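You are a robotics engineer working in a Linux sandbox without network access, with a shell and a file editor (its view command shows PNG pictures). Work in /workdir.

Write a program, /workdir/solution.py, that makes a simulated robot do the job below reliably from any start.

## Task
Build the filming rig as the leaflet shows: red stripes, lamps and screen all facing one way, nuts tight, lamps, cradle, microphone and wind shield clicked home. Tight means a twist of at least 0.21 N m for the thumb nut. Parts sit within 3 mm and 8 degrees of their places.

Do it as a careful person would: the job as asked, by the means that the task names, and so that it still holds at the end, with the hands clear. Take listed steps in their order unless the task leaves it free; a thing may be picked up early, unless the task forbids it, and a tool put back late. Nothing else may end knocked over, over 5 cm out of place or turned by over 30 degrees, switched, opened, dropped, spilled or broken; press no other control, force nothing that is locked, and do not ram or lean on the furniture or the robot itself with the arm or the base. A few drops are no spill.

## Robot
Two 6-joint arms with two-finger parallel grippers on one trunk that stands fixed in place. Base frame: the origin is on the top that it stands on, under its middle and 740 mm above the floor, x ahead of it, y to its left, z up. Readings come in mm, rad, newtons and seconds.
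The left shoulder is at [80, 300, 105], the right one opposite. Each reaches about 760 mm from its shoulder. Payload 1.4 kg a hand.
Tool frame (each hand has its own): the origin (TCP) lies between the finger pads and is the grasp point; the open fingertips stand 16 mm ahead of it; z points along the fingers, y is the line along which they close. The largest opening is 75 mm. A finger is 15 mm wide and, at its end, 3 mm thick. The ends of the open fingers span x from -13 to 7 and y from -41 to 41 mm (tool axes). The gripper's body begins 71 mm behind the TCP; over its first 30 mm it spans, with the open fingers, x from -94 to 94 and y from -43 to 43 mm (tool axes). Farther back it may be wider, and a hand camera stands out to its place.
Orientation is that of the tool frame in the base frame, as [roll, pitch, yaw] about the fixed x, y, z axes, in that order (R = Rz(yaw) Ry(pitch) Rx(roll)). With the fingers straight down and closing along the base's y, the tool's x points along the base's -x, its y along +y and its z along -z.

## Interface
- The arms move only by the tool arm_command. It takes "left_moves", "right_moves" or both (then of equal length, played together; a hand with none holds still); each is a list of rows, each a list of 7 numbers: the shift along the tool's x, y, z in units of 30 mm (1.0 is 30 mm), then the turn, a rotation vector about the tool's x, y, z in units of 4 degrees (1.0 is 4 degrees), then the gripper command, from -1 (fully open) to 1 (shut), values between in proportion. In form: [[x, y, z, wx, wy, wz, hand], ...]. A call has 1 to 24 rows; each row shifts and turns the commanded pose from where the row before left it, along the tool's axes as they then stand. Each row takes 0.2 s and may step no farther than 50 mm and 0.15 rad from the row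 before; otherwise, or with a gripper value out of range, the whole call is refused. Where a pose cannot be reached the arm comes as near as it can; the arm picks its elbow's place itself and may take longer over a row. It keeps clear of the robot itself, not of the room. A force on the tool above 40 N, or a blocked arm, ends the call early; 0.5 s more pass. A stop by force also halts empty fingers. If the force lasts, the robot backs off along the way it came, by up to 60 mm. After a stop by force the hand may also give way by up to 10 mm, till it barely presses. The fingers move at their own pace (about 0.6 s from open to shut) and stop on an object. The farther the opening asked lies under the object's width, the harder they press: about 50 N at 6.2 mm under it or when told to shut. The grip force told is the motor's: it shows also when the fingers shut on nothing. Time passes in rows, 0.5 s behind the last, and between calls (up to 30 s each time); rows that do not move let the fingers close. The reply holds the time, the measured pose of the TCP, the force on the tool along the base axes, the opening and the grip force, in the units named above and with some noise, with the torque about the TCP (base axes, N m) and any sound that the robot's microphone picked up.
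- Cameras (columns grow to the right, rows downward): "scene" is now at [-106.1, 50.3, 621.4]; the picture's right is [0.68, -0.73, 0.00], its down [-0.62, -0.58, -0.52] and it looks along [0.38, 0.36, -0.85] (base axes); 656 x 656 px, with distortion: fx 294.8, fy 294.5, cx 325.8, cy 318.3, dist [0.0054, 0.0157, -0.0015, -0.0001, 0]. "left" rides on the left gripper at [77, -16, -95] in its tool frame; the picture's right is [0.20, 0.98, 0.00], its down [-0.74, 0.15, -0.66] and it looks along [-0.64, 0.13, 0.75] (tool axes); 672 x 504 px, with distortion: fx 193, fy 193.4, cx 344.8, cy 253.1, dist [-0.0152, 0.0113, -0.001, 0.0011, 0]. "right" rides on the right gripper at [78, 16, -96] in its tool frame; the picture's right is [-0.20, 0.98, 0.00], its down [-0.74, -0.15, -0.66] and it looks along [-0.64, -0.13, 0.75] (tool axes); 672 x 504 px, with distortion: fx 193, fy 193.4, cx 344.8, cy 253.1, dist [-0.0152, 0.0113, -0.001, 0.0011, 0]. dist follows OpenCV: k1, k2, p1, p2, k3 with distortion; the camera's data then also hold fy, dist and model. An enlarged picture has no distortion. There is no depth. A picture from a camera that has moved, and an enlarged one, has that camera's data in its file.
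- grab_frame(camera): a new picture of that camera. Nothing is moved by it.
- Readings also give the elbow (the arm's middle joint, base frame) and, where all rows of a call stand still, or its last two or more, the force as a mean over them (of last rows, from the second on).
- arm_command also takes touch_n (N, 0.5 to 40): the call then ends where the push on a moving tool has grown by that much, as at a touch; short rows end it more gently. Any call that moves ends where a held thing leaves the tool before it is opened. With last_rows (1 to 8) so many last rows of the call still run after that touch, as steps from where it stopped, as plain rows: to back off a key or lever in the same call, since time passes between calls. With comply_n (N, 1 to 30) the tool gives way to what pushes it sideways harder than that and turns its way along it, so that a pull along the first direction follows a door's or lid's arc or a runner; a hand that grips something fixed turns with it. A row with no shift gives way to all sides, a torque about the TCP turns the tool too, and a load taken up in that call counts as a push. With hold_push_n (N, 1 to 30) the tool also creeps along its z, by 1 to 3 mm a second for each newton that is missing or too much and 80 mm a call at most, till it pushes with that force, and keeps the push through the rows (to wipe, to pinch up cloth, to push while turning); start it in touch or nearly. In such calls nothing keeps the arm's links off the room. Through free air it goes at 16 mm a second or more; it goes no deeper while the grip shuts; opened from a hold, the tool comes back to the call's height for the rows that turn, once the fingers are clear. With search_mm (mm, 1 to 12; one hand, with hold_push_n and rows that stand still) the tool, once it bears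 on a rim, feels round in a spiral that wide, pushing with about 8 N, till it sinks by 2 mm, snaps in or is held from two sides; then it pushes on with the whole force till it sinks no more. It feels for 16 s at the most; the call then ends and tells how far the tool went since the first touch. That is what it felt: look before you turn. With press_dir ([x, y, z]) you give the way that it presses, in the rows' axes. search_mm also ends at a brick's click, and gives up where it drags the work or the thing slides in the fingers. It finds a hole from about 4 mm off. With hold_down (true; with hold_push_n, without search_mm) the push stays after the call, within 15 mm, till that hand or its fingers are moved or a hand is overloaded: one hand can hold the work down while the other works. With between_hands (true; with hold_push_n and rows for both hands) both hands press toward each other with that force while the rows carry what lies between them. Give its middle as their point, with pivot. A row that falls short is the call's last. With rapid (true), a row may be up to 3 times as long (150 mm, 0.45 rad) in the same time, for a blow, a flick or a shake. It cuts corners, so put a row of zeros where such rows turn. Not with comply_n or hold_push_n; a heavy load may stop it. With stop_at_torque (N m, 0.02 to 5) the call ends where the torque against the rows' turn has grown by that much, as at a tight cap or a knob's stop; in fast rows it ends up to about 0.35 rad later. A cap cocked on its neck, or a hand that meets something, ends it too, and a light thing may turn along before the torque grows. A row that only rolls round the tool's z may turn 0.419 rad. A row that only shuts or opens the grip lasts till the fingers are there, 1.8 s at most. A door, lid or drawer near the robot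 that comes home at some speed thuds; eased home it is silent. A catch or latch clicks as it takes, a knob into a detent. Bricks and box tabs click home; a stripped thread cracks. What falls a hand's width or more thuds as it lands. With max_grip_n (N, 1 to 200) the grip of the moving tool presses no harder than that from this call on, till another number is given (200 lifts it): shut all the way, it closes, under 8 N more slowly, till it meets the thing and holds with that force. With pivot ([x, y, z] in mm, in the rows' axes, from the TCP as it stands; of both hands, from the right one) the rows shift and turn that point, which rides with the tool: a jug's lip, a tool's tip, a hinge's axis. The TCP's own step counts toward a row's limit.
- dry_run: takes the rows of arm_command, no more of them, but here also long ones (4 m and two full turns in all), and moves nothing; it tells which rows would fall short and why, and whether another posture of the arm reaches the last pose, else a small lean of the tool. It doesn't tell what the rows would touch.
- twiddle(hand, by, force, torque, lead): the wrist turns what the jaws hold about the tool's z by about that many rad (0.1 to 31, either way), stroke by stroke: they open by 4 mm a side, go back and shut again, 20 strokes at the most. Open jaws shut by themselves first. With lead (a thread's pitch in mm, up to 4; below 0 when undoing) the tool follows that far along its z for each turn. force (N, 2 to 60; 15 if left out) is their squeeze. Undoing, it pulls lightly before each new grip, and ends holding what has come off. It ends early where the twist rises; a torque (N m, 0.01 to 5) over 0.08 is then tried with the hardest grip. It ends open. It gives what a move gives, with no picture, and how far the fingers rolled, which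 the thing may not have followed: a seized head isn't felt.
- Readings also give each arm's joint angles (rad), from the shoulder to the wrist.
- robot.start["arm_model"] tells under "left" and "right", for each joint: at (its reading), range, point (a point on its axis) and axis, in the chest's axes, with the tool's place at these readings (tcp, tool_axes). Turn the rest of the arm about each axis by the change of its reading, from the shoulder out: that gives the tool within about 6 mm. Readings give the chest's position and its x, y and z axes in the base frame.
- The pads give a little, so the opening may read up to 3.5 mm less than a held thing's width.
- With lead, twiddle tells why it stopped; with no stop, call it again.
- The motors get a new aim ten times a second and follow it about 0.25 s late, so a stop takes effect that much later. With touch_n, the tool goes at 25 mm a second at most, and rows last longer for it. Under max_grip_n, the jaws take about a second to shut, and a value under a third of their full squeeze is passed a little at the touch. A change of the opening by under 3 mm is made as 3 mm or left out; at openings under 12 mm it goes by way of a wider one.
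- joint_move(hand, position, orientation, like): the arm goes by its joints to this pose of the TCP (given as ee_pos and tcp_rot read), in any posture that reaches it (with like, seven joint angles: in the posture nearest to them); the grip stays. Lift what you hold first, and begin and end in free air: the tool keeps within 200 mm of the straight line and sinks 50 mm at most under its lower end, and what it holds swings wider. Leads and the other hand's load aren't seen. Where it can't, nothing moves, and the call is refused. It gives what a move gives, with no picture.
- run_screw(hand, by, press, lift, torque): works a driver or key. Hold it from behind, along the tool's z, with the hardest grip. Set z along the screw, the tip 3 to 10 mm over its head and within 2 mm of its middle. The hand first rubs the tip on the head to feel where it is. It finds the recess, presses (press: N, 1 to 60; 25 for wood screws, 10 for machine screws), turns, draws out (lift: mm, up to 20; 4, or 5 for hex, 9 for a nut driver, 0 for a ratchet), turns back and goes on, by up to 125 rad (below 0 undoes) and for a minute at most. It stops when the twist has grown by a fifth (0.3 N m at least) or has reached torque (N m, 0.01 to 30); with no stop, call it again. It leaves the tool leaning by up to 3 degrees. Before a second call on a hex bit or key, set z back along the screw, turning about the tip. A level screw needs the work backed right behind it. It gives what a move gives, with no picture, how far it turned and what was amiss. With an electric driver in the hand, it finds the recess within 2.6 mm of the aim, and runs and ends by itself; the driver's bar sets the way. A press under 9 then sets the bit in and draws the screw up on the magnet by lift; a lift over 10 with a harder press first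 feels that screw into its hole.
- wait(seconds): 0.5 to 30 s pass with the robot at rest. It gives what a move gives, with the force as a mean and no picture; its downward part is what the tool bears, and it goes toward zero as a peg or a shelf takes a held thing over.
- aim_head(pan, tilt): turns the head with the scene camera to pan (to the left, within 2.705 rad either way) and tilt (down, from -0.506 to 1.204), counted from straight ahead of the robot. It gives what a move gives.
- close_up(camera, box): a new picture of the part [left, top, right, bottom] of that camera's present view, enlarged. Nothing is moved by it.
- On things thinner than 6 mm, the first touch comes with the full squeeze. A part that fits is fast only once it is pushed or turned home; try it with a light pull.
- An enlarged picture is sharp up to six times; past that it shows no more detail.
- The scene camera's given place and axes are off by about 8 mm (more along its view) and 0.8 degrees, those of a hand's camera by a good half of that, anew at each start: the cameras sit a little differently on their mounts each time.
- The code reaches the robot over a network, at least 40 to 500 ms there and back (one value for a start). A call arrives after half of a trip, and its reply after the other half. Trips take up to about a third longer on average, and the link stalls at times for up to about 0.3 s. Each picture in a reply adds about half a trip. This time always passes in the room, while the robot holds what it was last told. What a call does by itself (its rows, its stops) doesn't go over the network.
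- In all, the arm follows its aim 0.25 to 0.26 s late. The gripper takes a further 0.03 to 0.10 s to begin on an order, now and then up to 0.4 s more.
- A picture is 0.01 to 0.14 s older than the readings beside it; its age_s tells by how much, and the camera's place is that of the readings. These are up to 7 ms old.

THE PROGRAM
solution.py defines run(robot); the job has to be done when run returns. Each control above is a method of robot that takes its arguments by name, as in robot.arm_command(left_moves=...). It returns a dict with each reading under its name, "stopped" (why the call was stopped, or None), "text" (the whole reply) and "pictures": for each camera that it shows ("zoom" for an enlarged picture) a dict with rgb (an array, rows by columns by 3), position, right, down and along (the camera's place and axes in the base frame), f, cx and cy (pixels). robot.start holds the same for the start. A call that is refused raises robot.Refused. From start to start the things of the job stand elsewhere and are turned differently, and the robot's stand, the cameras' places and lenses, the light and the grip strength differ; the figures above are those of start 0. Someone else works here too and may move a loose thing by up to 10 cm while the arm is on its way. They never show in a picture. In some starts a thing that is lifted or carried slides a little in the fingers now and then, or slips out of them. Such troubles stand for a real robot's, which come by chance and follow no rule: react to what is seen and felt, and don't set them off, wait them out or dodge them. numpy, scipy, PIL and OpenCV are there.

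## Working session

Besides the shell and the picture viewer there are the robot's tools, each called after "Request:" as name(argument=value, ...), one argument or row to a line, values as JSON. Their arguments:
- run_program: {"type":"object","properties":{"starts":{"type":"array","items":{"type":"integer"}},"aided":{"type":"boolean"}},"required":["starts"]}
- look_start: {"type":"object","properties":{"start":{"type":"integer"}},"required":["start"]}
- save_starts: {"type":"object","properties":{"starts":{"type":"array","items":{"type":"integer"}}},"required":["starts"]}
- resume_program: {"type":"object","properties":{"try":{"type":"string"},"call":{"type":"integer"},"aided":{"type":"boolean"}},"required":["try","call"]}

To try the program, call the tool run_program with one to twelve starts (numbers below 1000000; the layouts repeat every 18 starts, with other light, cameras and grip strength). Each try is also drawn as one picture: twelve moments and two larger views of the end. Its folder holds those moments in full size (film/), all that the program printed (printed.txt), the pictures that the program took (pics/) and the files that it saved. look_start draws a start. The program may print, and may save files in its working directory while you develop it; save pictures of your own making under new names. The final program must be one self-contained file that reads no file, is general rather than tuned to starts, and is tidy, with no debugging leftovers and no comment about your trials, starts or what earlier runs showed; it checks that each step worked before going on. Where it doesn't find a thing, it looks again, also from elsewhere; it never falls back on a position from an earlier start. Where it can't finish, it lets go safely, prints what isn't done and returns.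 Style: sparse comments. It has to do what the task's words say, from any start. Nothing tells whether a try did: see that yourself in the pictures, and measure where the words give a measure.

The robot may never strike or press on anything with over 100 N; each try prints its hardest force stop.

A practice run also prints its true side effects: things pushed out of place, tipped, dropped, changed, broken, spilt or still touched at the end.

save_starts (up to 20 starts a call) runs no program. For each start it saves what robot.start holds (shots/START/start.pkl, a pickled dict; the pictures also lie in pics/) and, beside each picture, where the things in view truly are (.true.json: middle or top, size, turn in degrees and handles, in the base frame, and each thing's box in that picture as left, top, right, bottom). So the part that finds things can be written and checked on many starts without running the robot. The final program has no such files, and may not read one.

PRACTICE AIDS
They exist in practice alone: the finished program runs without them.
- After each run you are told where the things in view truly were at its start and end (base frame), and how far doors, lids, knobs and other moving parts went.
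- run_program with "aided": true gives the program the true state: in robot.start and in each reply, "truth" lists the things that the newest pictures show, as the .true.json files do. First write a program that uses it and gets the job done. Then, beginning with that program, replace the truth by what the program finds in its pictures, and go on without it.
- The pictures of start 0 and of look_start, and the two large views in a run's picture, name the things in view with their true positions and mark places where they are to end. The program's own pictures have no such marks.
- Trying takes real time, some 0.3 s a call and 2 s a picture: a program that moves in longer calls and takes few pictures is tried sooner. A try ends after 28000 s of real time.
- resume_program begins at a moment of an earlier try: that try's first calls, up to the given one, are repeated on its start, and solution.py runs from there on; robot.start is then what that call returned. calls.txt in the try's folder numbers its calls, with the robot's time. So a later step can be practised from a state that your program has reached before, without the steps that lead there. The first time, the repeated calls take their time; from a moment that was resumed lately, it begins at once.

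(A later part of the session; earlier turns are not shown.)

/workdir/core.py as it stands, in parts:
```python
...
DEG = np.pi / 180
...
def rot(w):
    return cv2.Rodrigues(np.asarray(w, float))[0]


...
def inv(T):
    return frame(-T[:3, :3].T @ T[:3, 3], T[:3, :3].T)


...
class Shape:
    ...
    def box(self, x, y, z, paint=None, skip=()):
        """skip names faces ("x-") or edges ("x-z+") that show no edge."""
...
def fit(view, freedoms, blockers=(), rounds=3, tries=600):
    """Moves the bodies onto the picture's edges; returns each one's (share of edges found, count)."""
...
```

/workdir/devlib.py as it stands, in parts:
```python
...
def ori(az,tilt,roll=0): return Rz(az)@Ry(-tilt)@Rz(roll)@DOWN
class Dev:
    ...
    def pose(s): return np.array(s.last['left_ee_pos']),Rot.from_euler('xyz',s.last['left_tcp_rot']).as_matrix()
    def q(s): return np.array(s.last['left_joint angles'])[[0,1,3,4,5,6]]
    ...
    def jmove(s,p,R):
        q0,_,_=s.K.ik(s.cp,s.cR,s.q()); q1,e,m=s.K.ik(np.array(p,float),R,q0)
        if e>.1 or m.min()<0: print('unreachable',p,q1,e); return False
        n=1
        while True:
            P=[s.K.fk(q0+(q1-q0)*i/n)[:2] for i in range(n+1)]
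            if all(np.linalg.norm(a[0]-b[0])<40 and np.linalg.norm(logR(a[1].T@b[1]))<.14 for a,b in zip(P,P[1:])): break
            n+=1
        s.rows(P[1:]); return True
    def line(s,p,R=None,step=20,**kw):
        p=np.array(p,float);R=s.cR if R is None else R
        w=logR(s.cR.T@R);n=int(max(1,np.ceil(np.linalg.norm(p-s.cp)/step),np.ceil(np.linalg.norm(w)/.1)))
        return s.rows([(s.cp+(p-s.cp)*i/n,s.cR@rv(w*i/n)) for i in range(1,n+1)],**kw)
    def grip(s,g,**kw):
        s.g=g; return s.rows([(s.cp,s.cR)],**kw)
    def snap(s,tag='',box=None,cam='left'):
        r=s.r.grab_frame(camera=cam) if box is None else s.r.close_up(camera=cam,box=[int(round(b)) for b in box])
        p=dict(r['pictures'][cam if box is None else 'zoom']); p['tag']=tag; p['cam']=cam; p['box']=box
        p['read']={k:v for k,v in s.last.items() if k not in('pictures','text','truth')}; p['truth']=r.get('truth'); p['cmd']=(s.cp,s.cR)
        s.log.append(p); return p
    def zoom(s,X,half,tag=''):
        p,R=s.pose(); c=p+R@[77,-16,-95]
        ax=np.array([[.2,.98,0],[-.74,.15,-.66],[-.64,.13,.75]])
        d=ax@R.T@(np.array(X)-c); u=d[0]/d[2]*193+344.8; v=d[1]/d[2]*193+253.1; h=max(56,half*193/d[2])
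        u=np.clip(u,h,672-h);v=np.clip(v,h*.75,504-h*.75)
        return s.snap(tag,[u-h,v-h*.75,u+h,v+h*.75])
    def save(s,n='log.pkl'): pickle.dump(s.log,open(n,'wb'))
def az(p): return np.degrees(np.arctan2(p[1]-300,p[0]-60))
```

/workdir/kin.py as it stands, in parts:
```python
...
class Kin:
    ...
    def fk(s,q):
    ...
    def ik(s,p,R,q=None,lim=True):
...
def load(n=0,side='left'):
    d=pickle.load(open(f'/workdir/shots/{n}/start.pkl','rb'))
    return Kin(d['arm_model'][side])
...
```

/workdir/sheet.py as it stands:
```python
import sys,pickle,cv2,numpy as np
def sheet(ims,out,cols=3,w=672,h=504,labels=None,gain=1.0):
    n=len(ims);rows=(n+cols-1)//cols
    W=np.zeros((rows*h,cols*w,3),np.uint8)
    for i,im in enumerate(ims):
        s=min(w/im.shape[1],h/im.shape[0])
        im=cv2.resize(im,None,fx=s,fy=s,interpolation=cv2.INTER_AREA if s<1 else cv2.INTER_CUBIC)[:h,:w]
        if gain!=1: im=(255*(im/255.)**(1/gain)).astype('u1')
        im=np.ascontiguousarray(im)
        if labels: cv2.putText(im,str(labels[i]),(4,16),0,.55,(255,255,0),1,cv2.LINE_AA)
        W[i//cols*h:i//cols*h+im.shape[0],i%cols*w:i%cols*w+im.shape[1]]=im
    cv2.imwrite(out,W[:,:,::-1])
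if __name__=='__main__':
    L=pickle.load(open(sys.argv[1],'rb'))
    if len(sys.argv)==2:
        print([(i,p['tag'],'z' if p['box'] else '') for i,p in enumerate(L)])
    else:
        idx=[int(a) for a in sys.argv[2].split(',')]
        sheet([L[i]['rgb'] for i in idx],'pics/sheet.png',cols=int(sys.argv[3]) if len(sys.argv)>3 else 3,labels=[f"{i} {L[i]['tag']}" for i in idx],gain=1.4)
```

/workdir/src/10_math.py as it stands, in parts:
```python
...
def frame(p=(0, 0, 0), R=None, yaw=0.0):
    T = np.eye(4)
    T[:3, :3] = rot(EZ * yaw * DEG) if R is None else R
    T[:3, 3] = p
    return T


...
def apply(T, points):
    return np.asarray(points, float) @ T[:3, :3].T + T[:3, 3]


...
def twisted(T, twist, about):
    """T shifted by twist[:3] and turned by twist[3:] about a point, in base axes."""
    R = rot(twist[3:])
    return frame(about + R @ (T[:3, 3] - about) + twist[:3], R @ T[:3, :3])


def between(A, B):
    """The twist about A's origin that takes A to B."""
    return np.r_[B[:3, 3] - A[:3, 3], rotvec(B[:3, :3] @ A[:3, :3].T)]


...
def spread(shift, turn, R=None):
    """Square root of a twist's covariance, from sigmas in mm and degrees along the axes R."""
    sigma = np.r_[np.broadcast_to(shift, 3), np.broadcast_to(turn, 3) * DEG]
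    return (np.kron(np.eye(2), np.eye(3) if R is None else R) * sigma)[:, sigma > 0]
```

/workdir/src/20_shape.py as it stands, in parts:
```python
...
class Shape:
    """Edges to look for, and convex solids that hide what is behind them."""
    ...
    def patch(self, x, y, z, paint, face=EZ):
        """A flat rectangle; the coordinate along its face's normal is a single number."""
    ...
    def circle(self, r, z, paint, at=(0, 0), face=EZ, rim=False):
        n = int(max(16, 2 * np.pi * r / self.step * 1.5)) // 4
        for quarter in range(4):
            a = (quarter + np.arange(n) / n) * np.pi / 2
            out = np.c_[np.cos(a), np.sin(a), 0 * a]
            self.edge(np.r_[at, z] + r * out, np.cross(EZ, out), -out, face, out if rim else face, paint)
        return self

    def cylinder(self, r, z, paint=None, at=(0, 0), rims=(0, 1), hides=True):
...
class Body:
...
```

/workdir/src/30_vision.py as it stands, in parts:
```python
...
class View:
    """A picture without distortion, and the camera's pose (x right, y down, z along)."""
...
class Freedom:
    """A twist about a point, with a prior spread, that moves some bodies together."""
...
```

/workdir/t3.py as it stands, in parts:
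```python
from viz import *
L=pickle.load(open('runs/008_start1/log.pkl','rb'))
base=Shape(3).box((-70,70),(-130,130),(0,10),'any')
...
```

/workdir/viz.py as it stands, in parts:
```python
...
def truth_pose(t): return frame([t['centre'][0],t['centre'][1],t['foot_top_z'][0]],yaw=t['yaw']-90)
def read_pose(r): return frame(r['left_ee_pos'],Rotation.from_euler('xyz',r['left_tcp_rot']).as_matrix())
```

View /workdir/pics/sheet.png

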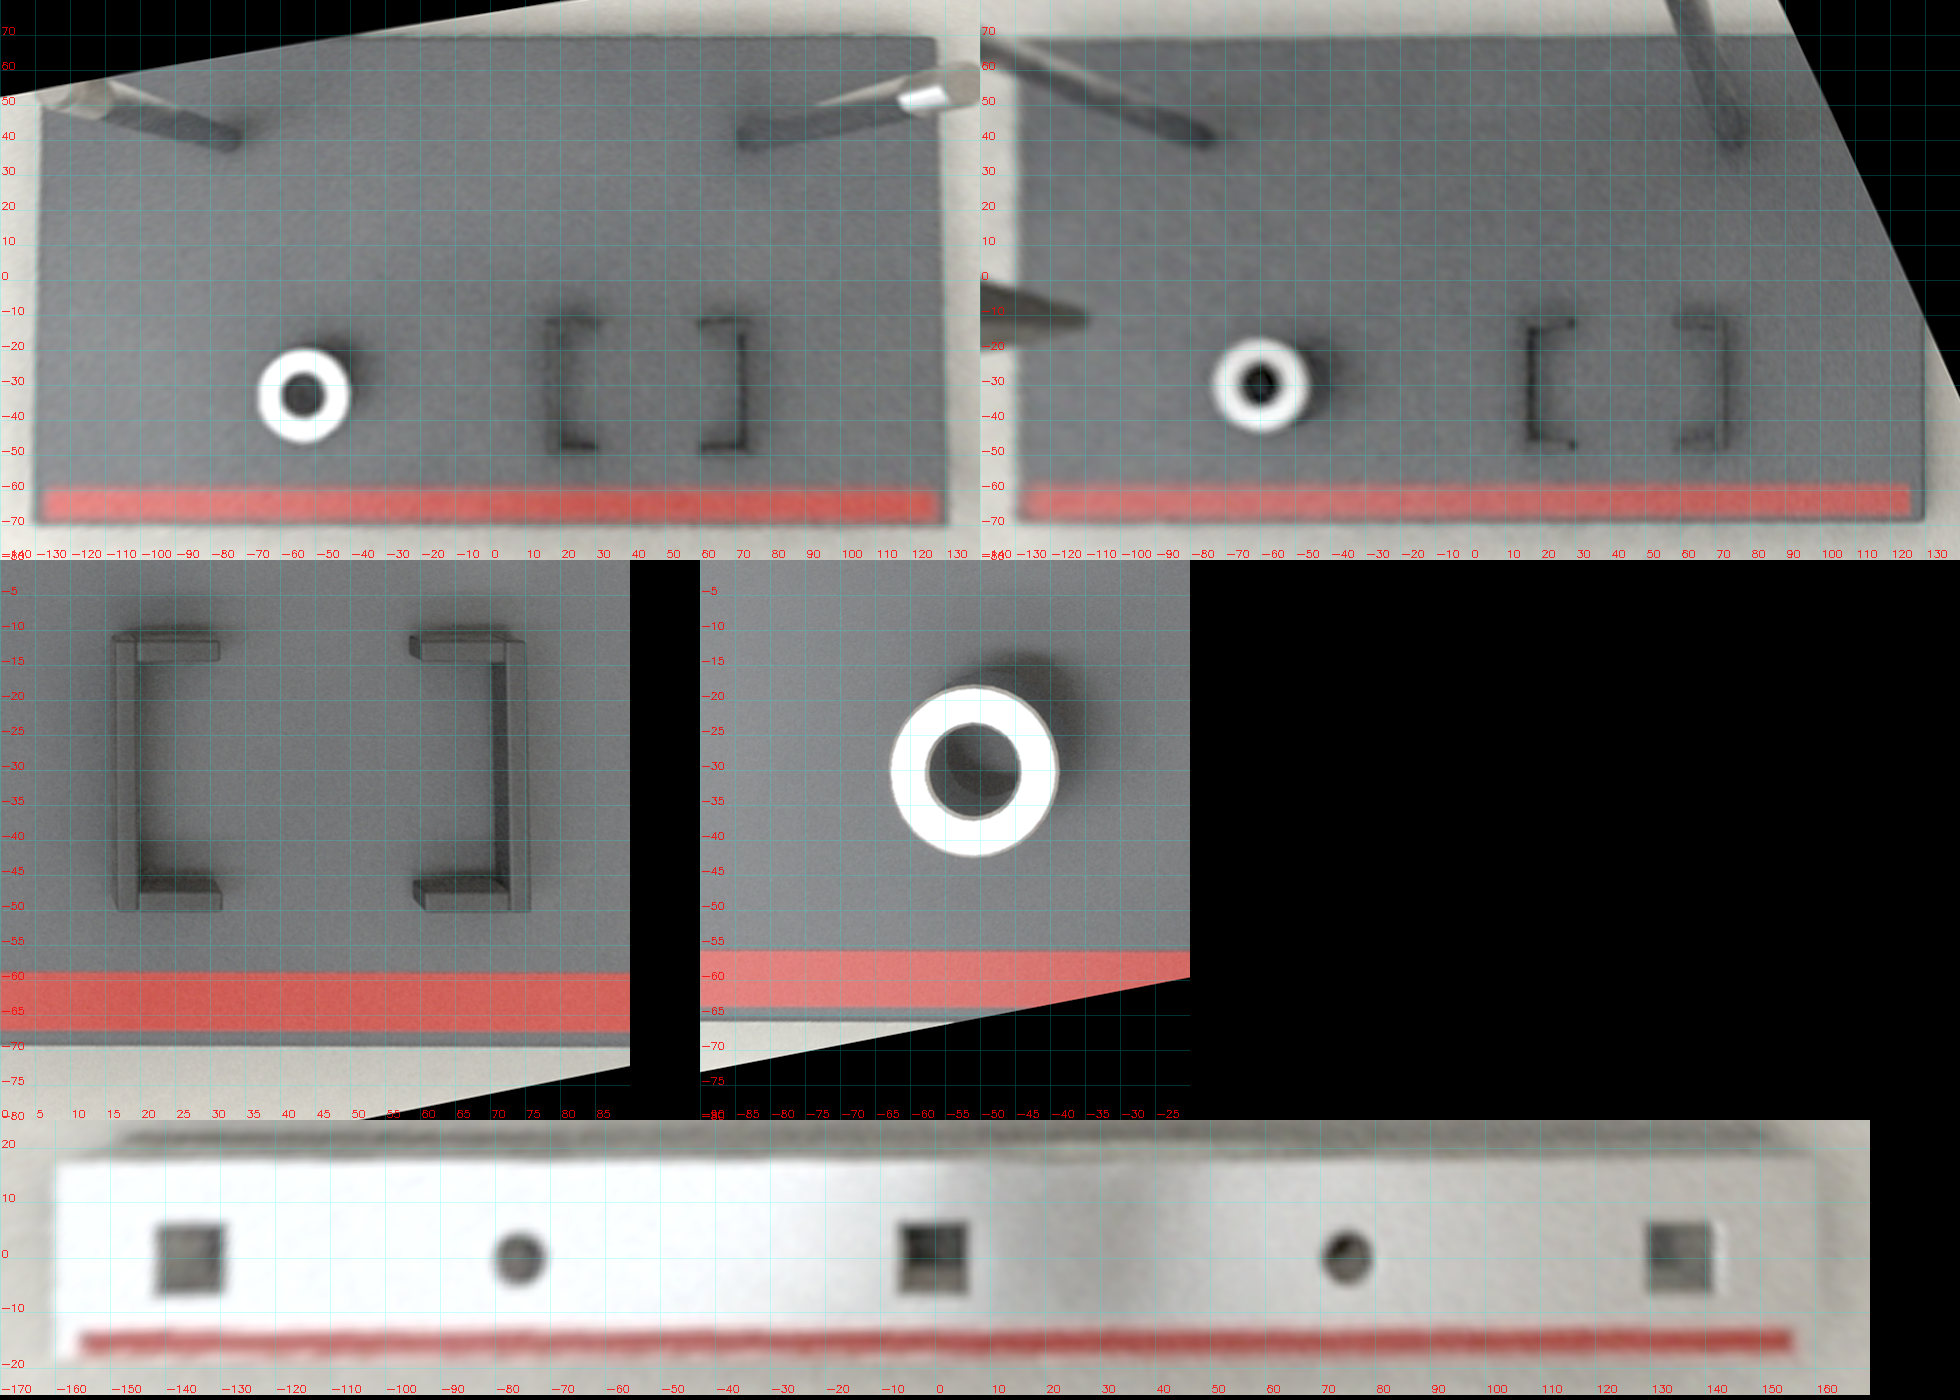

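```bash
cd /workdir; python3 - <<'E'
import re
s=open('devlib.py').read()
s=s.replace("q1,e,m=s.K.ik(np.array(p,float),R,q0)","q1,e,m=s.K.ik(np.array(p,float),R,[-np.radians(az(p)),.2,1.4,1.3,1.57,0])")
open('devlib.py','w').write(s)
E
cat > solution.py <<'E'
import sys; sys.path.insert(0,'/workdir')
from devlib import *
def run(robot):
    D=Dev(robot)
    D.snap('start')
    T={}
    for t in robot.start['truth']: T.setdefault(t['name'],[]).append(np.array(t['centre']))
    D.line([380,300,210],ori(0,20))
    def view(p,tilt,roll,zs,tag):
        if D.jmove(p,ori(az(p),tilt,roll)):
            D.snap(tag)
            for X,h in zs: D.zoom(X,h,tag)
    # gripper
    D.jmove([300,0,200],ori(-50,20,0))
    D.jmove([220,-60,120],ori(-66,0,0))
    for g in (-1,-.4,.3,1):
        D.grip(g); D.last=robot.wait(seconds=1); D.snap('grip'); D.snap('grip',[230,180,450,345])
    D.grip(-1)
    D.last=robot.aim_head(pan=0,tilt=0.9)
    for p,R in (([300,0,300],ori(-51,80,0)),([300,0,300],ori(-51,80,90)),([300,0,300],ori(-51,80,-90)),([300,0,300],ori(-51,40,0))):
        D.jmove(p,R); q=D.snap('scene',cam='scene')
        X=D.pose()[0]+R@[0,0,-70]-q['position']; u=X@q['right']/(X@q['along'])*q['f']+q['cx'];v=X@q['down']/(X@q['along'])*q['f']+q['cy'];h=q['f']*150/(X@q['along'])
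        D.snap('scene',[u-h,v-h,u+h,v+h],cam='scene')
    L=T['video lamp'];B=T['battery pack'];F=T['warm filter']
    c=B[0]/2+B[1]/2
    view([c[0]+70,c[1],170],5,50,[(L[0],70),(L[1],70),(B[0]/2+F[0]/2,70)],'lamp')
    view([c[0]+20,c[1]-20,160],0,-40,[(L[0],70),(L[1],70),(B[1]/2+F[1]/2,70)],'lamp')
    view([c[0]+30,c[1]+30,170],0,-90,[(L[0],70),(L[1],70),(c,130)],'lamp')
    view([c[0]-40,c[1],170],0,70,[(L[0],70),(L[1],70),(c,130)],'lamp')
    view([c[0]+150,c[1]+20,130],0,0,[(T['shutter remote'][0],60)],'rem')
    view([400,300,200],20,0,[],'via')
    rng=np.random.default_rng(1)
    y=T['rig base'][0][1]
    for i in range(16):
        p=[rng.uniform(270,370),y+rng.uniform(-130,130),0];tilt=rng.uniform(0,40);p[2]=158+tilt*rng.uniform(1.5,3)
        view(p,tilt,rng.uniform(-100,100)*(i%2),[],'cal')
    view([350,y+150,200],20,0,[],'via')
    N=T['thumb nut'];C=T['phone cradle'][0];M=T['stick microphone'][0];S=T['spacer tube'];P=T['smartphone'][0]
    view([N[0][0],N[0][1],110],10,0,[(N[0],30),(N[1],30)],'nut')
    view([C[0]+60,C[1],190],20,0,[(C,100),(M,60),(S[0],70)],'tray')
    view([C[0]+40,C[1],180],15,-90,[(C,100),(P,100),(M,70)],'tray')
    view([C[0]+20,C[1]-40,180],15,90,[(C,100),(P,100),(M,70)],'tray')
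    view([C[0]+20,C[1]-60,160],20,40,[(C,100),(M,70)],'tray')
    view([C[0]+20,C[1]-30,170],20,-50,[(C,100),(P,100)],'tray')
    D.save()
E
```

```text
(no output)
```

Request:
run_program(
  starts=[4],
  aided=true,
)

```text
start 4: the program ran to its end; ended at 122 s after 111 calls; force stops 0; side effects: none; picture: runs/009_start4/film.png
truly, at the start (base frame, mm): rig base middle [240.0, 350.0, 61.0], turned 90.0 degrees; cross bar middle [363.0, 356.0, 7.0], turned 93.0 degrees; spacer tube middle [238.0, 681.0, 44.0], turned 92.0 degrees; battery pack middle [205.0, -23.0, 31.0], turned 90.0 degrees; warm filter middle [255.0, -23.0, 35.0], turned 90.0 degrees; spacer tube middle [235.0, 743.0, 44.0], turned 92.0 degrees; battery pack middle [205.0, 73.0, 31.0], turned 90.0 degrees; warm filter middle [255.0, 73.0, 35.0], turned 90.0 degrees; smartphone middle [123.0, 677.0, 40.0], turned 92.0 degrees; shutter remote middle [437.0, 62.0, 9.0], turned 70.0 degrees; thumb nut middle [345.0, 557.0, 8.0], turned 108.0 degrees; video lamp middle [141.0, -22.0, 44.0], turned 90.0 degrees; thumb nut middle [363.0, 637.0, 8.0], turned 112.0 degrees; video lamp middle [141.0, 74.0, 44.0], turned 90.0 degrees; phone cradle middle [178.0, 679.0, 45.0], turned 92.0 degrees; stick microphone middle [240.0, 619.0, 49.0], turned 92.0 degrees
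truly, at the end (base frame, mm): rig base middle [240.0, 350.0, 61.0], turned 90.0 degrees; cross bar middle [363.0, 356.0, 7.0], turned 93.0 degrees; spacer tube middle [238.0, 681.0, 44.0], turned 92.0 degrees; battery pack middle [205.0, -23.0, 31.0], turned 90.0 degrees; warm filter middle [255.0, -23.0, 35.0], turned 90.0 degrees; spacer tube middle [235.0, 743.0, 44.0], turned 92.0 degrees; battery pack middle [205.0, 73.0, 31.0], turned 90.0 degrees; warm filter middle [255.0, 73.0, 35.0], turned 90.0 degrees; smartphone middle [123.0, 677.0, 40.0], turned 92.0 degrees; shutter remote middle [437.0, 62.0, 9.0], turned 70.0 degrees; thumb nut middle [345.0, 557.0, 8.0], turned 108.0 degrees; video lamp middle [141.0, -22.0, 44.0], turned 90.0 degrees; thumb nut middle [363.0, 637.0, 8.0], turned 112.0 degrees; video lamp middle [141.0, 74.0, 44.0], turned 90.0 degrees; phone cradle middle [178.0, 679.0, 45.0], turned 92.0 degrees; stick microphone middle [240.0, 619.0, 49.0], turned 92.0 degrees
unreachable [220, -60, 120] [1.15 0.71 0.88 1.55 1.57 0.  ] 0.0016568766394522588
unreachable [np.float64(225.0), np.float64(5.0), 160] [ 1.14  0.41  1.18  1.54  1.57 -0.62] 0.0003360382593284163
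unreachable [np.float64(355.0), np.float64(45.0), 130] [ 0.71  0.7   0.86  1.58  1.57 -0.  ] 0.0016780159998100782
```

```bash
cd /workdir; python3 sheet.py runs/009_start4/log.pkl | tr -d "'(" ; python3 sheet.py runs/009_start4/log.pkl 2,8,10,12,14,16
```

```text
[0, start, ), 1, grip, ), 2, grip, z), 3, grip, ), 4, grip, z), 5, grip, ), 6, grip, z), 7, grip, ), 8, grip, z), 9, scene, ), 10, scene, z), 11, scene, ), 12, scene, z), 13, scene, ), 14, scene, z), 15, scene, ), 16, scene, z), 17, lamp, ), 18, lamp, z), 19, lamp, z), 20, lamp, z), 21, lamp, ), 22, lamp, z), 23, lamp, z), 24, lamp, z), 25, lamp, ), 26, lamp, z), 27, lamp, z), 28, lamp, z), 29, via, ), 30, cal, ), 31, cal, ), 32, cal, ), 33, cal, ), 34, cal, ), 35, cal, ), 36, cal, ), 37, cal, ), 38, cal, ), 39, cal, ), 40, cal, ), 41, cal, ), 42, cal, ), 43, cal, ), 44, cal, ), 45, cal, ), 46, via, ), 47, nut, ), 48, nut, z), 49, nut, z), 50, tray, ), 51, tray, z), 52, tray, z), 53, tray, z), 54, tray, ), 55, tray, z), 56, tray, z), 57, tray, z), 58, tray, ), 59, tray, z), 60, tray, z), 61, tray, z), 62, tray, ), 63, tray, z), 64, tray, z), 65, tray, ), 66, tray, z), 67, tray, z)]
```

View /workdir/pics/sheet.png

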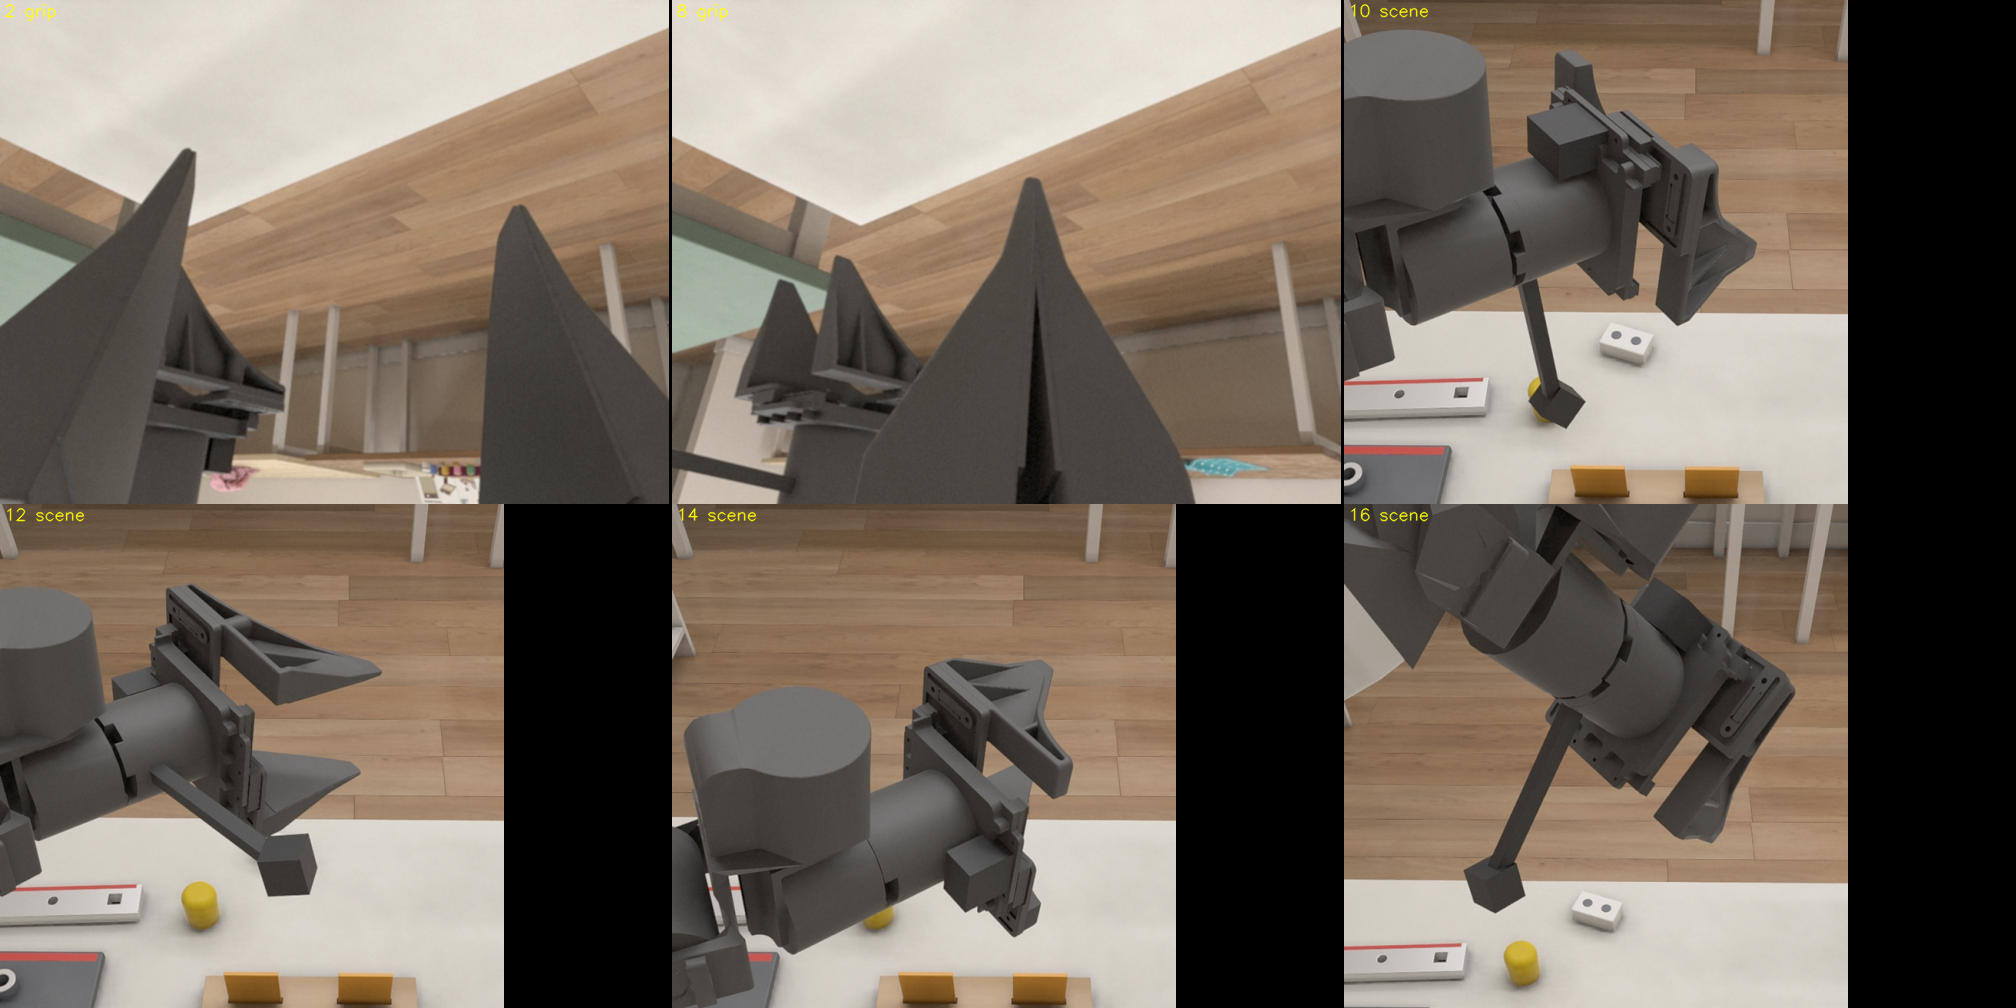

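```bash
cd /workdir; cat > t4.py <<'E'
from viz import *
import sys
def base_shape():
    s=Shape(2).box((-70,70),(-130,130),(0,10),'any')
    s.patch((60,68),(-126,126),10,'red')
    s.cylinder(12,(10,22),None,(30,-50)).circle(12,22,'any',(30,-50)).circle(6.5,22,'any',(30,-50))
    for y in (-75,75): s.cylinder(4,(10,121),'any',(-40,y),rims=())
    return s
def bar_shape():
    s=Shape(2).box((-18,18),(-160,160),(0,14),'any')
    s.patch((13,17.5),(-155,155),14,'red')
    for y in (-135,0,135): s.patch((-6.5,6.5),(y-6.5,y+6.5),14,'any')
    for y in (-75,75): s.circle(4.7,14,'any',(0,y))
    return s
if __name__=='__main__':
  out={}
  for run in ['008_start1','009_start4']:
    L=pickle.load(open(f'runs/{run}/log.pkl','rb'))
    tr={t['name']:t for t in L[0]['truth']}
    rec=[]
    for i,p in enumerate(L):
        if p['box'] or p['cam']!='left' or p['tag'] in('grip',): continue
        v=View(p); B=Body('b',base_shape(),truth_pose(tr['rig base'])); C=Body('c',bar_shape(),truth_pose(tr['cross bar']))
        B0=B.pose
        T=read_pose(p['read'])
        f=Freedom([B,C],T[:3,3],spread(7,3)); g=Freedom([C],C.pose[:3,3],spread((.3,.3,0),(0,0,.3)))
        r=fit(v,[f,g],rounds=4,tries=2000)
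        cam=B0@inv(B.pose)@v.pose
        sd=np.sqrt(np.diag(f.cov))
        print(i,p['tag'],np.array(list(r.values())).ravel(),between(v.pose,cam)*[1,1,1,57.3,57.3,57.3],sd*[1,1,1,57.3,57.3,57.3])
        if r[B][0]>.6 and r[B][1]>60: rec.append((i,p['read'],v.pose,cam,f.cov,p['cmd']))
    out[run]=rec
  pickle.dump(out,open('cams.pkl','wb'))
E
python3 t4.py
```

```text
0 start [  0.99 167.     0.99 338.  ] [-6.34 13.41  2.53 -2.66  1.   -4.13] [0.36 0.24 0.26 0.08 0.17 0.09]
1 base1 [  0.9  314.     0.73 247.  ] [-4.27 12.53  0.29 -3.71  0.79 -4.29] [0.17 0.39 0.19 0.11 0.07 0.05]
6 base2 [  0.97 241.     0.9  281.  ] [-8.24 12.51 -2.08 -2.92  0.98 -4.92] [0.51 0.48 0.21 0.13 0.17 0.09]
8 base3 [  0.79 273.     0.84 271.  ] [-9.66 -2.73  6.12 -3.43  1.12 -3.94] [0.5  0.32 0.36 0.12 0.15 0.09]
11 base4 [  0.93 300.     0.83 259.  ] [11.21 10.08 -9.   -3.7   0.86 -4.14] [0.33 0.25 0.22 0.09 0.11 0.07]
14 bar [  1.   158.     0.86 349.  ] [-5.51 14.25  0.89 -3.37  0.63 -4.13] [0.41 0.44 0.19 0.13 0.18 0.08]
17 via [  1.   129.     0.97 539.  ] [-11.49  15.96  -2.7   -1.15   1.08  -4.86] [1.22 0.64 0.42 0.17 0.37 0.11]
18 lamp1 [  0.89 278.     0.55 244.  ] [-5.39 16.38 -2.83  0.61  1.83 -4.01] [0.44 0.34 0.76 0.08 0.12 0.08]
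23 lamp2 [  0.85 337.     0.42 210.  ] [-3.54 15.24 -4.12  1.47  2.12 -3.73] [0.44 0.34 0.85 0.09 0.1  0.07]
26 lamp3 [ 0.  0.  1. 15.] [ 4.68 -4.96  7.82  3.    2.1  -1.64] [6.65 6.98 5.2  2.13 1.32 2.05]
30 lamp4 [0. 0. 0. 0.] [0. 0. 0. 0. 0. 0.] [7. 7. 7. 3. 3. 3.]
34 rem [  1.    19.     0.99 332.  ] [-1.96 17.23  1.15 -1.02  1.32 -3.74] [1.09 0.29 1.13 0.27 0.48 0.17]
36 via [  0.89 150.     0.98 538.  ] [-10.09  15.67  -1.44  -1.16   1.59  -5.29] [1.83 0.75 0.49 0.2  0.6  0.09]
37 tray2 [  0.98 321.     0.95  38.  ] [ 12.29 -13.92  -2.49  -4.    -1.52  -4.83] [0.51 0.58 1.27 0.27 0.14 0.08]
0 start [  0.87 208.     0.87 332.  ] [-12.5   -1.6   -5.97  -0.13  -2.94  -0.32] [0.36 0.25 0.27 0.08 0.21 0.08]
17 lamp [  0.81 248.     0.85 265.  ] [-18.22  -8.07 -15.31  -0.77  -3.66  -0.2 ] [0.79 0.39 0.67 0.08 0.18 0.11]
21 lamp [ 1. 71.  0.  0.] [ 0.09  5.17 -1.54 -2.9  -0.68  0.39] [5.49 4.62 5.67 0.92 1.32 0.61]
25 lamp [  0.86 333.     0.44 215.  ] [-18.02 -11.31  -9.05  -1.35  -1.86  -0.57] [0.58 0.46 1.   0.09 0.12 0.08]
29 via [  1.    52.     0.98 573.  ] [-14.89  -0.84  -5.67  -0.08  -3.41  -0.41] [1.48 0.57 0.39 0.13 0.42 0.15]
30 cal [  0.92 226.     0.96 411.  ] [-11.57  -0.39  -5.47   0.65  -2.37  -0.36] [0.79 0.74 0.42 0.23 0.25 0.09]
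31 cal [  0.89 289.     0.6  251.  ] [-9.15  7.21 -0.06  0.95 -2.13 -0.25] [0.42 0.58 0.47 0.16 0.11 0.07]
32 cal [  0.98 189.     0.95 332.  ] [-13.47   0.72  -5.64   0.26  -2.92  -0.49] [0.72 0.47 0.21 0.14 0.24 0.08]
33 cal [  0.97 288.     0.93 363.  ] [-10.03  -0.85  -2.57   0.41  -2.27   0.01] [0.33 0.57 0.28 0.19 0.11 0.09]
34 cal [  0.98 198.     0.96 322.  ] [-13.71  -1.31  -5.74   0.03  -3.02  -0.75] [0.79 0.5  0.33 0.13 0.24 0.07]
35 cal [  0.87 357.     0.97 214.  ] [-4.18 -2.99  3.14  0.57 -2.78 -0.57] [0.5  0.35 0.29 0.09 0.16 0.07]
36 cal [  0.99 202.     0.97 314.  ] [-15.17  -3.11  -7.89   0.03  -3.41  -0.29] [0.83 0.38 0.43 0.11 0.24 0.07]
37 cal [  0.99 273.     0.98 164.  ] [-6.    3.57  2.3  -0.22 -2.43 -0.08] [0.6  0.58 0.59 0.16 0.19 0.09]
38 cal [  0.98 130.     0.98 342.  ] [-11.66  -0.26  -5.26   0.86  -2.5   -0.59] [1.5  1.36 0.48 0.39 0.49 0.2 ]
39 cal [  0.89 294.     0.84 250.  ] [-7.16 -3.1   0.84  0.73 -2.48 -0.58] [0.44 0.57 0.42 0.18 0.13 0.06]
40 cal [  0.95 176.     0.95 347.  ] [-12.2    0.16  -5.49   0.46  -2.57  -0.54] [1.01 0.56 0.39 0.14 0.38 0.12]
41 cal [  0.78  90.     0.99 286.  ] [-9.3  -3.25 -3.39  1.6  -1.73 -0.02] [1.95 1.91 0.91 0.4  0.5  0.26]
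42 cal [  0.86 201.     0.96 313.  ] [-17.73  -3.08 -10.01  -0.28  -3.9   -0.46] [0.9  0.41 0.52 0.12 0.26 0.09]
43 cal [  0.76 262.     0.82 253.  ] [-11.58  -5.2    2.84   0.17  -3.64  -0.43] [0.83 0.71 0.59 0.2  0.21 0.1 ]
44 cal [  0.77 179.     0.99 337.  ] [-7.99 -0.24 -3.09  0.28 -1.93 -0.61] [0.39 0.85 0.35 0.16 0.13 0.14]
45 cal [  0.89 368.     0.81 321.  ] [-6.82  1.75  3.49  0.8  -2.07 -0.91] [0.78 1.16 0.46 0.27 0.18 0.07]
46 via [  1.    49.     0.98 217.  ] [-11.21  -1.43  -4.34   1.22  -2.26   0.  ] [2.34 1.92 0.72 0.61 0.77 0.26]
47 nut [  1.  19.   1. 191.] [-11.52   1.59  -5.44   0.63  -2.5   -0.87] [1.19 0.98 1.11 0.6  0.71 0.24]
50 tray [0. 0. 0. 0.] [0. 0. 0. 0. 0. 0.] [7. 7. 7. 3. 3. 3.]
54 tray [  0.74 290.     0.55 256.  ] [-16.29  10.23 -17.19   0.92  -3.    -0.96] [0.47 0.45 0.83 0.08 0.13 0.07]
58 tray [  0.89 158.     0.     0.  ] [-2.99  7.92  0.9   1.49 -1.03 -0.8 ] [2.98 2.42 2.84 0.77 0.67 0.37]
62 tray [0. 0. 0. 0.] [0. 0. 0. 0. 0. 0.] [7. 7. 7. 3. 3. 3.]
65 tray [  0.59 131.     0.79 188.  ] [-15.38   9.25  -9.82   0.71  -1.57  -0.63] [1.42 1.1  1.5  0.31 0.35 0.2 ]
```

```bash
cd /workdir; cat > t5.py <<'E'
from viz import *
from kin import load
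from scipy.optimize import least_squares
out=pickle.load(open('cams.pkl','rb'))
for run,rec in out.items():
    K=load(int(run.split('start')[1]))
    data=[]
    for i,r,given,cam,cov,cmd in rec:
        T=read_pose(r); q=np.array(r['left_joint angles'])[[0,1,3,4,5,6]]
        p,R,J,P=K.fk(q)
        data.append((i,q,T,inv(T)@given,cam,cov,J,P,frame(p,R),cmd))
    print(run,'fk-vs-read',np.abs([between(d[8],d[2]) for d in data]).max(0)*[1,1,1,57,57,57], 'mount sd',np.std([d[3][:3,3] for d in data],0))
    def tau(d):
        _,q,T,M,cam,cov,J,P,F,_=d
        A=J[3:].T
        pts=[(P[1]/2+P[2]/2,1.3,1),(P[2]/2+P[3]/2,1.0,2),(P[4],.45,3),(P[5],.4,4),(apply(T,[-40,0,-110]),.6,5)]
        return np.array([sum(A[j]@np.cross(c-P[j],[0,0,-9.81e-3*m]) for c,m,k in pts if k>=j) for j in range(6)])
    def res(x,mode,full=False):
        o=[];fu=[]
        for d in data:
            _,q,T,M,cam,cov,J,P,F,_=d
            dq=x[:6]*DEG
            if mode>0: dq=dq+x[12:18]*tau(d)*DEG
            Ft=frame(*K.fk(q+dq)[:2])@inv(F)@T
            C=Ft@M@frame(x[6:9],rot(x[9:12]*DEG))
            if mode>1: C=twisted(C,np.r_[x[18:21],x[21:24]*DEG],np.array([60,300,0]))
            e=between(Ft,cam@inv(C)@Ft)
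            o.append(np.linalg.solve(np.linalg.cholesky(cov+np.diag([.3,.3,.3,.002,.002,.002])**2),e)); fu.append(e)
        if full: return np.array(fu)
        return np.r_[np.ravel(o),x[:6]/3,x[6:9]/3,x[9:12]/.4,x[12:18]/1,x[18:21]/3,x[21:24]/1]
    for mode in (0,1,2):
        s=least_squares(res,np.zeros(24),args=(mode,),loss='soft_l1'); e=res(s.x,mode,True)
        print(' mode',mode,'cost',round(s.cost,1),'off',s.x[:6],'mount',s.x[6:12],'comp',s.x[12:18],s.x[18:],'\n    rms',e.std(0)*[1,1,1,57,57,57])
        if mode==1:
            for d,ee in zip(data,e): print('   ',d[0],ee*[1,1,1,57,57,57],'dq',np.linalg.solve(d[6],ee)/DEG,'tau',tau(d))
E
python3 t5.py
```

```text
008_start1 fk-vs-read [0.41 0.38 0.42 0.16 0.09 0.13] mount sd [0.61 0.57 0.26]
 mode 0 cost 195.5 off [-0.17  0.56  3.5  -1.94 -2.54 -4.54] mount [  5.21   7.   -13.84  -0.39   0.08   0.  ] comp [0. 0. 0. 0. 0. 0.] [0. 0. 0. 0. 0. 0.] 
    rms [4.01 1.91 2.94 0.78 0.38 0.25]
 mode 1 cost 167.1 off [-0.23  3.05 -1.47  1.46 -2.54 -4.53] mount [ 6.1  -3.66 -4.03 -0.56 -0.01 -0.06] comp [-0.   -0.23  0.09  1.11 -0.2  -0.03] [0. 0. 0. 0. 0. 0.] 
    rms [3.68 2.71 2.84 0.71 0.46 0.25]
    0 [ 0.29  0.41  0.43 -0.05 -0.01  0.04] dq [-0.09  0.06 -0.19  0.11 -0.05 -0.05] tau [ 0.    8.43  4.96  0.13  0.   -0.  ]
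    1 [ 0.29 -1.7  -0.17 -0.59  0.16 -0.06] dq [ 0.05  0.24 -0.21  0.31 -0.5  -0.  ] tau [ 0.    5.92  4.92  0.17 -0.01  0.  ]
    6 [-1.27 -1.35 -0.56 -0.66 -0.5  -0.16] dq [-0.3  -0.63  0.76 -0.38 -0.88 -0.26] tau [ 0.    5.56  5.15  0.52 -0.01  0.  ]
    8 [ 2.64  0.5   0.58 -0.77 -0.43  0.3 ] dq [-0.52  0.36 -0.37 -0.19 -0.86 -0.21] tau [ 0.    4.7   4.93  0.17  0.02 -0.  ]
    11 [-3.05  0.51 -0.03  0.07 -0.55  0.06] dq [-0.36 -1.09  1.05 -0.52 -0.09 -0.3 ] tau [ 0.    4.78  4.93  0.17 -0.02 -0.  ]
    14 [ 0.49  0.4  -0.2  -0.52  0.3   0.09] dq [-0.24  0.61 -0.82  0.62 -0.44 -0.14] tau [ 0.    8.72  4.91  0.16 -0.01  0.  ]
    17 [-2.78  2.78  0.63 -0.2  -0.98 -0.04] dq [-0.59 -1.6   1.88 -1.26 -0.4  -0.53] tau [0.   6.49 5.26 0.65 0.   0.  ]
    18 [ 1.71  6.39 -5.9   0.97 -1.07  0.17] dq [-0.34 -0.9   2.15 -1.36  1.44 -0.17] tau [ 0.    5.65  4.96  0.15  0.02 -0.  ]
    23 [ 5.18  7.08 -7.57  0.86 -1.01  0.45] dq [-1.09 -0.68  2.15 -1.37  1.33 -0.65] tau [ 0.    4.18  4.97  0.16  0.02 -0.  ]
    36 [-1.92  1.63  0.93 -0.21 -0.5  -0.47] dq [-0.41 -0.9   0.91 -0.52 -0.49 -0.77] tau [ 0.    6.47  5.26  0.64 -0.    0.  ]
    37 [10.08  0.43 -4.29 -1.66 -0.96 -0.28] dq [ 0.8   2.04 -1.75  0.98 -1.32  0.77] tau [ 0.    7.93  5.2   0.45  0.03 -0.  ]
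 mode 2 cost 51.0 off [-0.34  1.26  0.91  1.87 -2.6  -4.62] mount [ 3.83 -5.66 -2.47 -0.28 -0.1  -0.13] comp [-0.   -0.01 -0.11  1.31 -0.31 -0.01] [12.28  3.22 -2.49  0.09 -1.76  0.07] 
    rms [1.67 0.64 1.31 0.15 0.44 0.22]
009_start4 fk-vs-read [0.4  0.66 0.83 0.1  0.14 0.15] mount sd [0.45 0.5  0.24]
 mode 0 cost 509.9 off [-0.6  -0.79  4.61 -5.77 -0.44 -0.98] mount [ -2.93   4.06 -20.82  -0.42   0.09   0.1 ] comp [0. 0. 0. 0. 0. 0.] [0. 0. 0. 0. 0. 0.] 
    rms [3.01 4.34 4.98 0.58 0.6  0.37]
 mode 1 cost 443.6 off [-0.57 -3.11  6.61 -4.68 -0.37 -0.91] mount [ -1.96   1.13 -12.18   0.08   0.02   0.02] comp [ 0.    0.26 -0.56  0.89  3.12  0.33] [0. 0. 0. 0. 0. 0.] 
    rms [3.2  4.99 3.41 0.57 0.79 0.33]
    0 [-3.69 -2.    0.92  0.23 -1.39  0.03] dq [ 0.4  -2.31  2.85 -1.94  0.22  0.44] tau [ 0.    8.41  4.92  0.1   0.   -0.  ]
    17 [-9.98 -5.93 -8.63  0.54 -2.76  0.22] dq [ 2.89 -2.73  5.42 -4.19  2.69  2.86] tau [ 0.    7.77  4.99  0.31  0.02 -0.  ]
    21 [-5.19 -4.4   1.09 -0.81  0.05  0.74] dq [ 1.   -0.13 -0.2  -0.37 -0.42  1.74] tau [ 0.    6.06  4.93  0.17 -0.02  0.  ]
    25 [-11.54  -9.1   -6.73   0.65  -1.17  -0.19] dq [ 3.4   0.37  0.91 -1.27  1.35  3.21] tau [ 0.    6.21  4.91  0.16  0.02 -0.  ]
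    30 [-4.88  2.48 -0.72 -0.13 -0.74  0.01] dq [-1.06 -1.25  1.7  -1.01 -0.62 -0.99] tau [ 0.    6.94  5.01  0.31  0.   -0.  ]
    31 [ 0.14  2.56 -0.86  0.26  0.32  0.18] dq [-0.31  0.37 -0.08 -0.07  0.3  -0.22] tau [ 0.    3.92  5.27  0.58 -0.04  0.01]
    32 [-4.39  2.01 -0.18 -0.05 -0.9  -0.09] dq [-0.69 -1.71  1.91 -1.08 -0.41 -0.71] tau [ 0.    5.64  5.14  0.5  -0.    0.  ]
    33 [-1.5  -5.39 -0.04  1.22  0.07  0.45] dq [ 2.13  0.47 -0.29  0.32  1.82  2.16] tau [ 0.    4.    5.26  0.57 -0.03  0.  ]
    34 [-3.88 -2.1   0.12  0.1  -0.9  -0.33] dq [ 0.53 -1.67  1.72 -0.95  0.18  0.14] tau [ 0.    4.88  5.17  0.65 -0.    0.  ]
    35 [-2.7   1.31 -0.77 -0.25 -0.4  -0.18] dq [-0.75 -0.69  0.92 -0.49 -0.55 -0.84] tau [ 0.    4.48  5.21  0.46  0.04 -0.  ]
    36 [-4.44 -4.12 -1.04  0.34 -1.07  0.13] dq [ 1.57 -1.77  1.92 -1.16  1.19  1.32] tau [ 0.    3.78  5.24  0.77  0.   -0.  ]
    37 [ 0.01 -5.51  1.65  0.72 -0.24  0.36] dq [ 1.68  0.65 -0.8   0.3   1.44  1.64] tau [ 0.    4.28  5.37  0.7  -0.04  0.01]
    38 [-2.24  3.4  -0.22 -0.17 -0.65 -0.19] dq [-1.12 -0.59  0.73 -0.65 -0.94 -1.02] tau [ 0.    5.05  5.37  0.75 -0.    0.  ]
    39 [ 0.05  2.94  0.19 -0.57 -0.01 -0.23] dq [-1.22  0.48 -0.32  0.14 -1.18 -1.01] tau [ 0.    2.67  5.49  0.89  0.05 -0.01]
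    40 [-4.37  2.05 -0.62 -0.14 -0.77 -0.16] dq [-0.87 -1.4   1.8  -1.04 -0.59 -0.96] tau [ 0.    6.57  5.05  0.36  0.01 -0.  ]
    41 [-0.72  3.26  1.98  0.12  0.16  0.37] dq [-0.63  0.5  -0.86  0.43  0.01 -0.32] tau [ 0.    2.81  5.21  0.98 -0.01  0.  ]
    42 [-6.66 -5.75 -1.87  0.37 -1.51 -0.04] dq [ 2.64 -2.3   2.48 -1.52  1.9   1.96] tau [0.   3.18 5.23 0.81 0.   0.  ]
    43 [-4.09 -0.91 -0.1  -0.48 -0.74 -0.09] dq [-0.45 -1.45  1.2  -0.38 -0.77 -0.24] tau [ 0.    1.89  5.23  0.8   0.07 -0.01]
    44 [ 2.52  1.83  1.53 -0.5   0.69 -0.24] dq [-0.88  1.42 -1.41  0.78 -0.94 -0.71] tau [ 0.    1.67  5.3   1.   -0.    0.  ]
    45 [-0.27  8.73  1.31 -1.47 -0.07 -0.67] dq [-4.04  2.15 -1.43  0.76 -3.68 -3.21] tau [ 0.    1.13  5.2   1.01  0.08 -0.01]
    54 [ -2.46   7.55 -11.99  -0.35  -2.11  -0.57] dq [-1.84 -0.18  2.81 -3.42 -2.57 -1.83] tau [ 0.    7.89  5.25  0.55 -0.04  0.01]
    58 [-4.83 10.12 -2.73 -0.37 -0.47 -0.4 ] dq [-1.57  2.13 -1.8  -0.04 -1.03 -1.78] tau [ 0.    6.52  5.29  0.55  0.04 -0.01]
 mode 2 cost 116.2 off [ 0.07  1.25 -0.85 -1.89 -0.01 -0.42] mount [-0.54 -7.08 -1.38  0.34 -0.14 -0.06] comp [-0.   -0.01 -0.01  0.42  1.06  0.13] [-9.79 -0.17 -1.2   0.2  -1.37  0.08] 
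    rms [2.42 1.84 2.59 0.5  0.73 0.3 ]
```

```bash
cd /workdir; python3 sheet.py runs/009_start4/log.pkl 48,51,55,59,63,66,52,27,54
```

```text
(no output)
```

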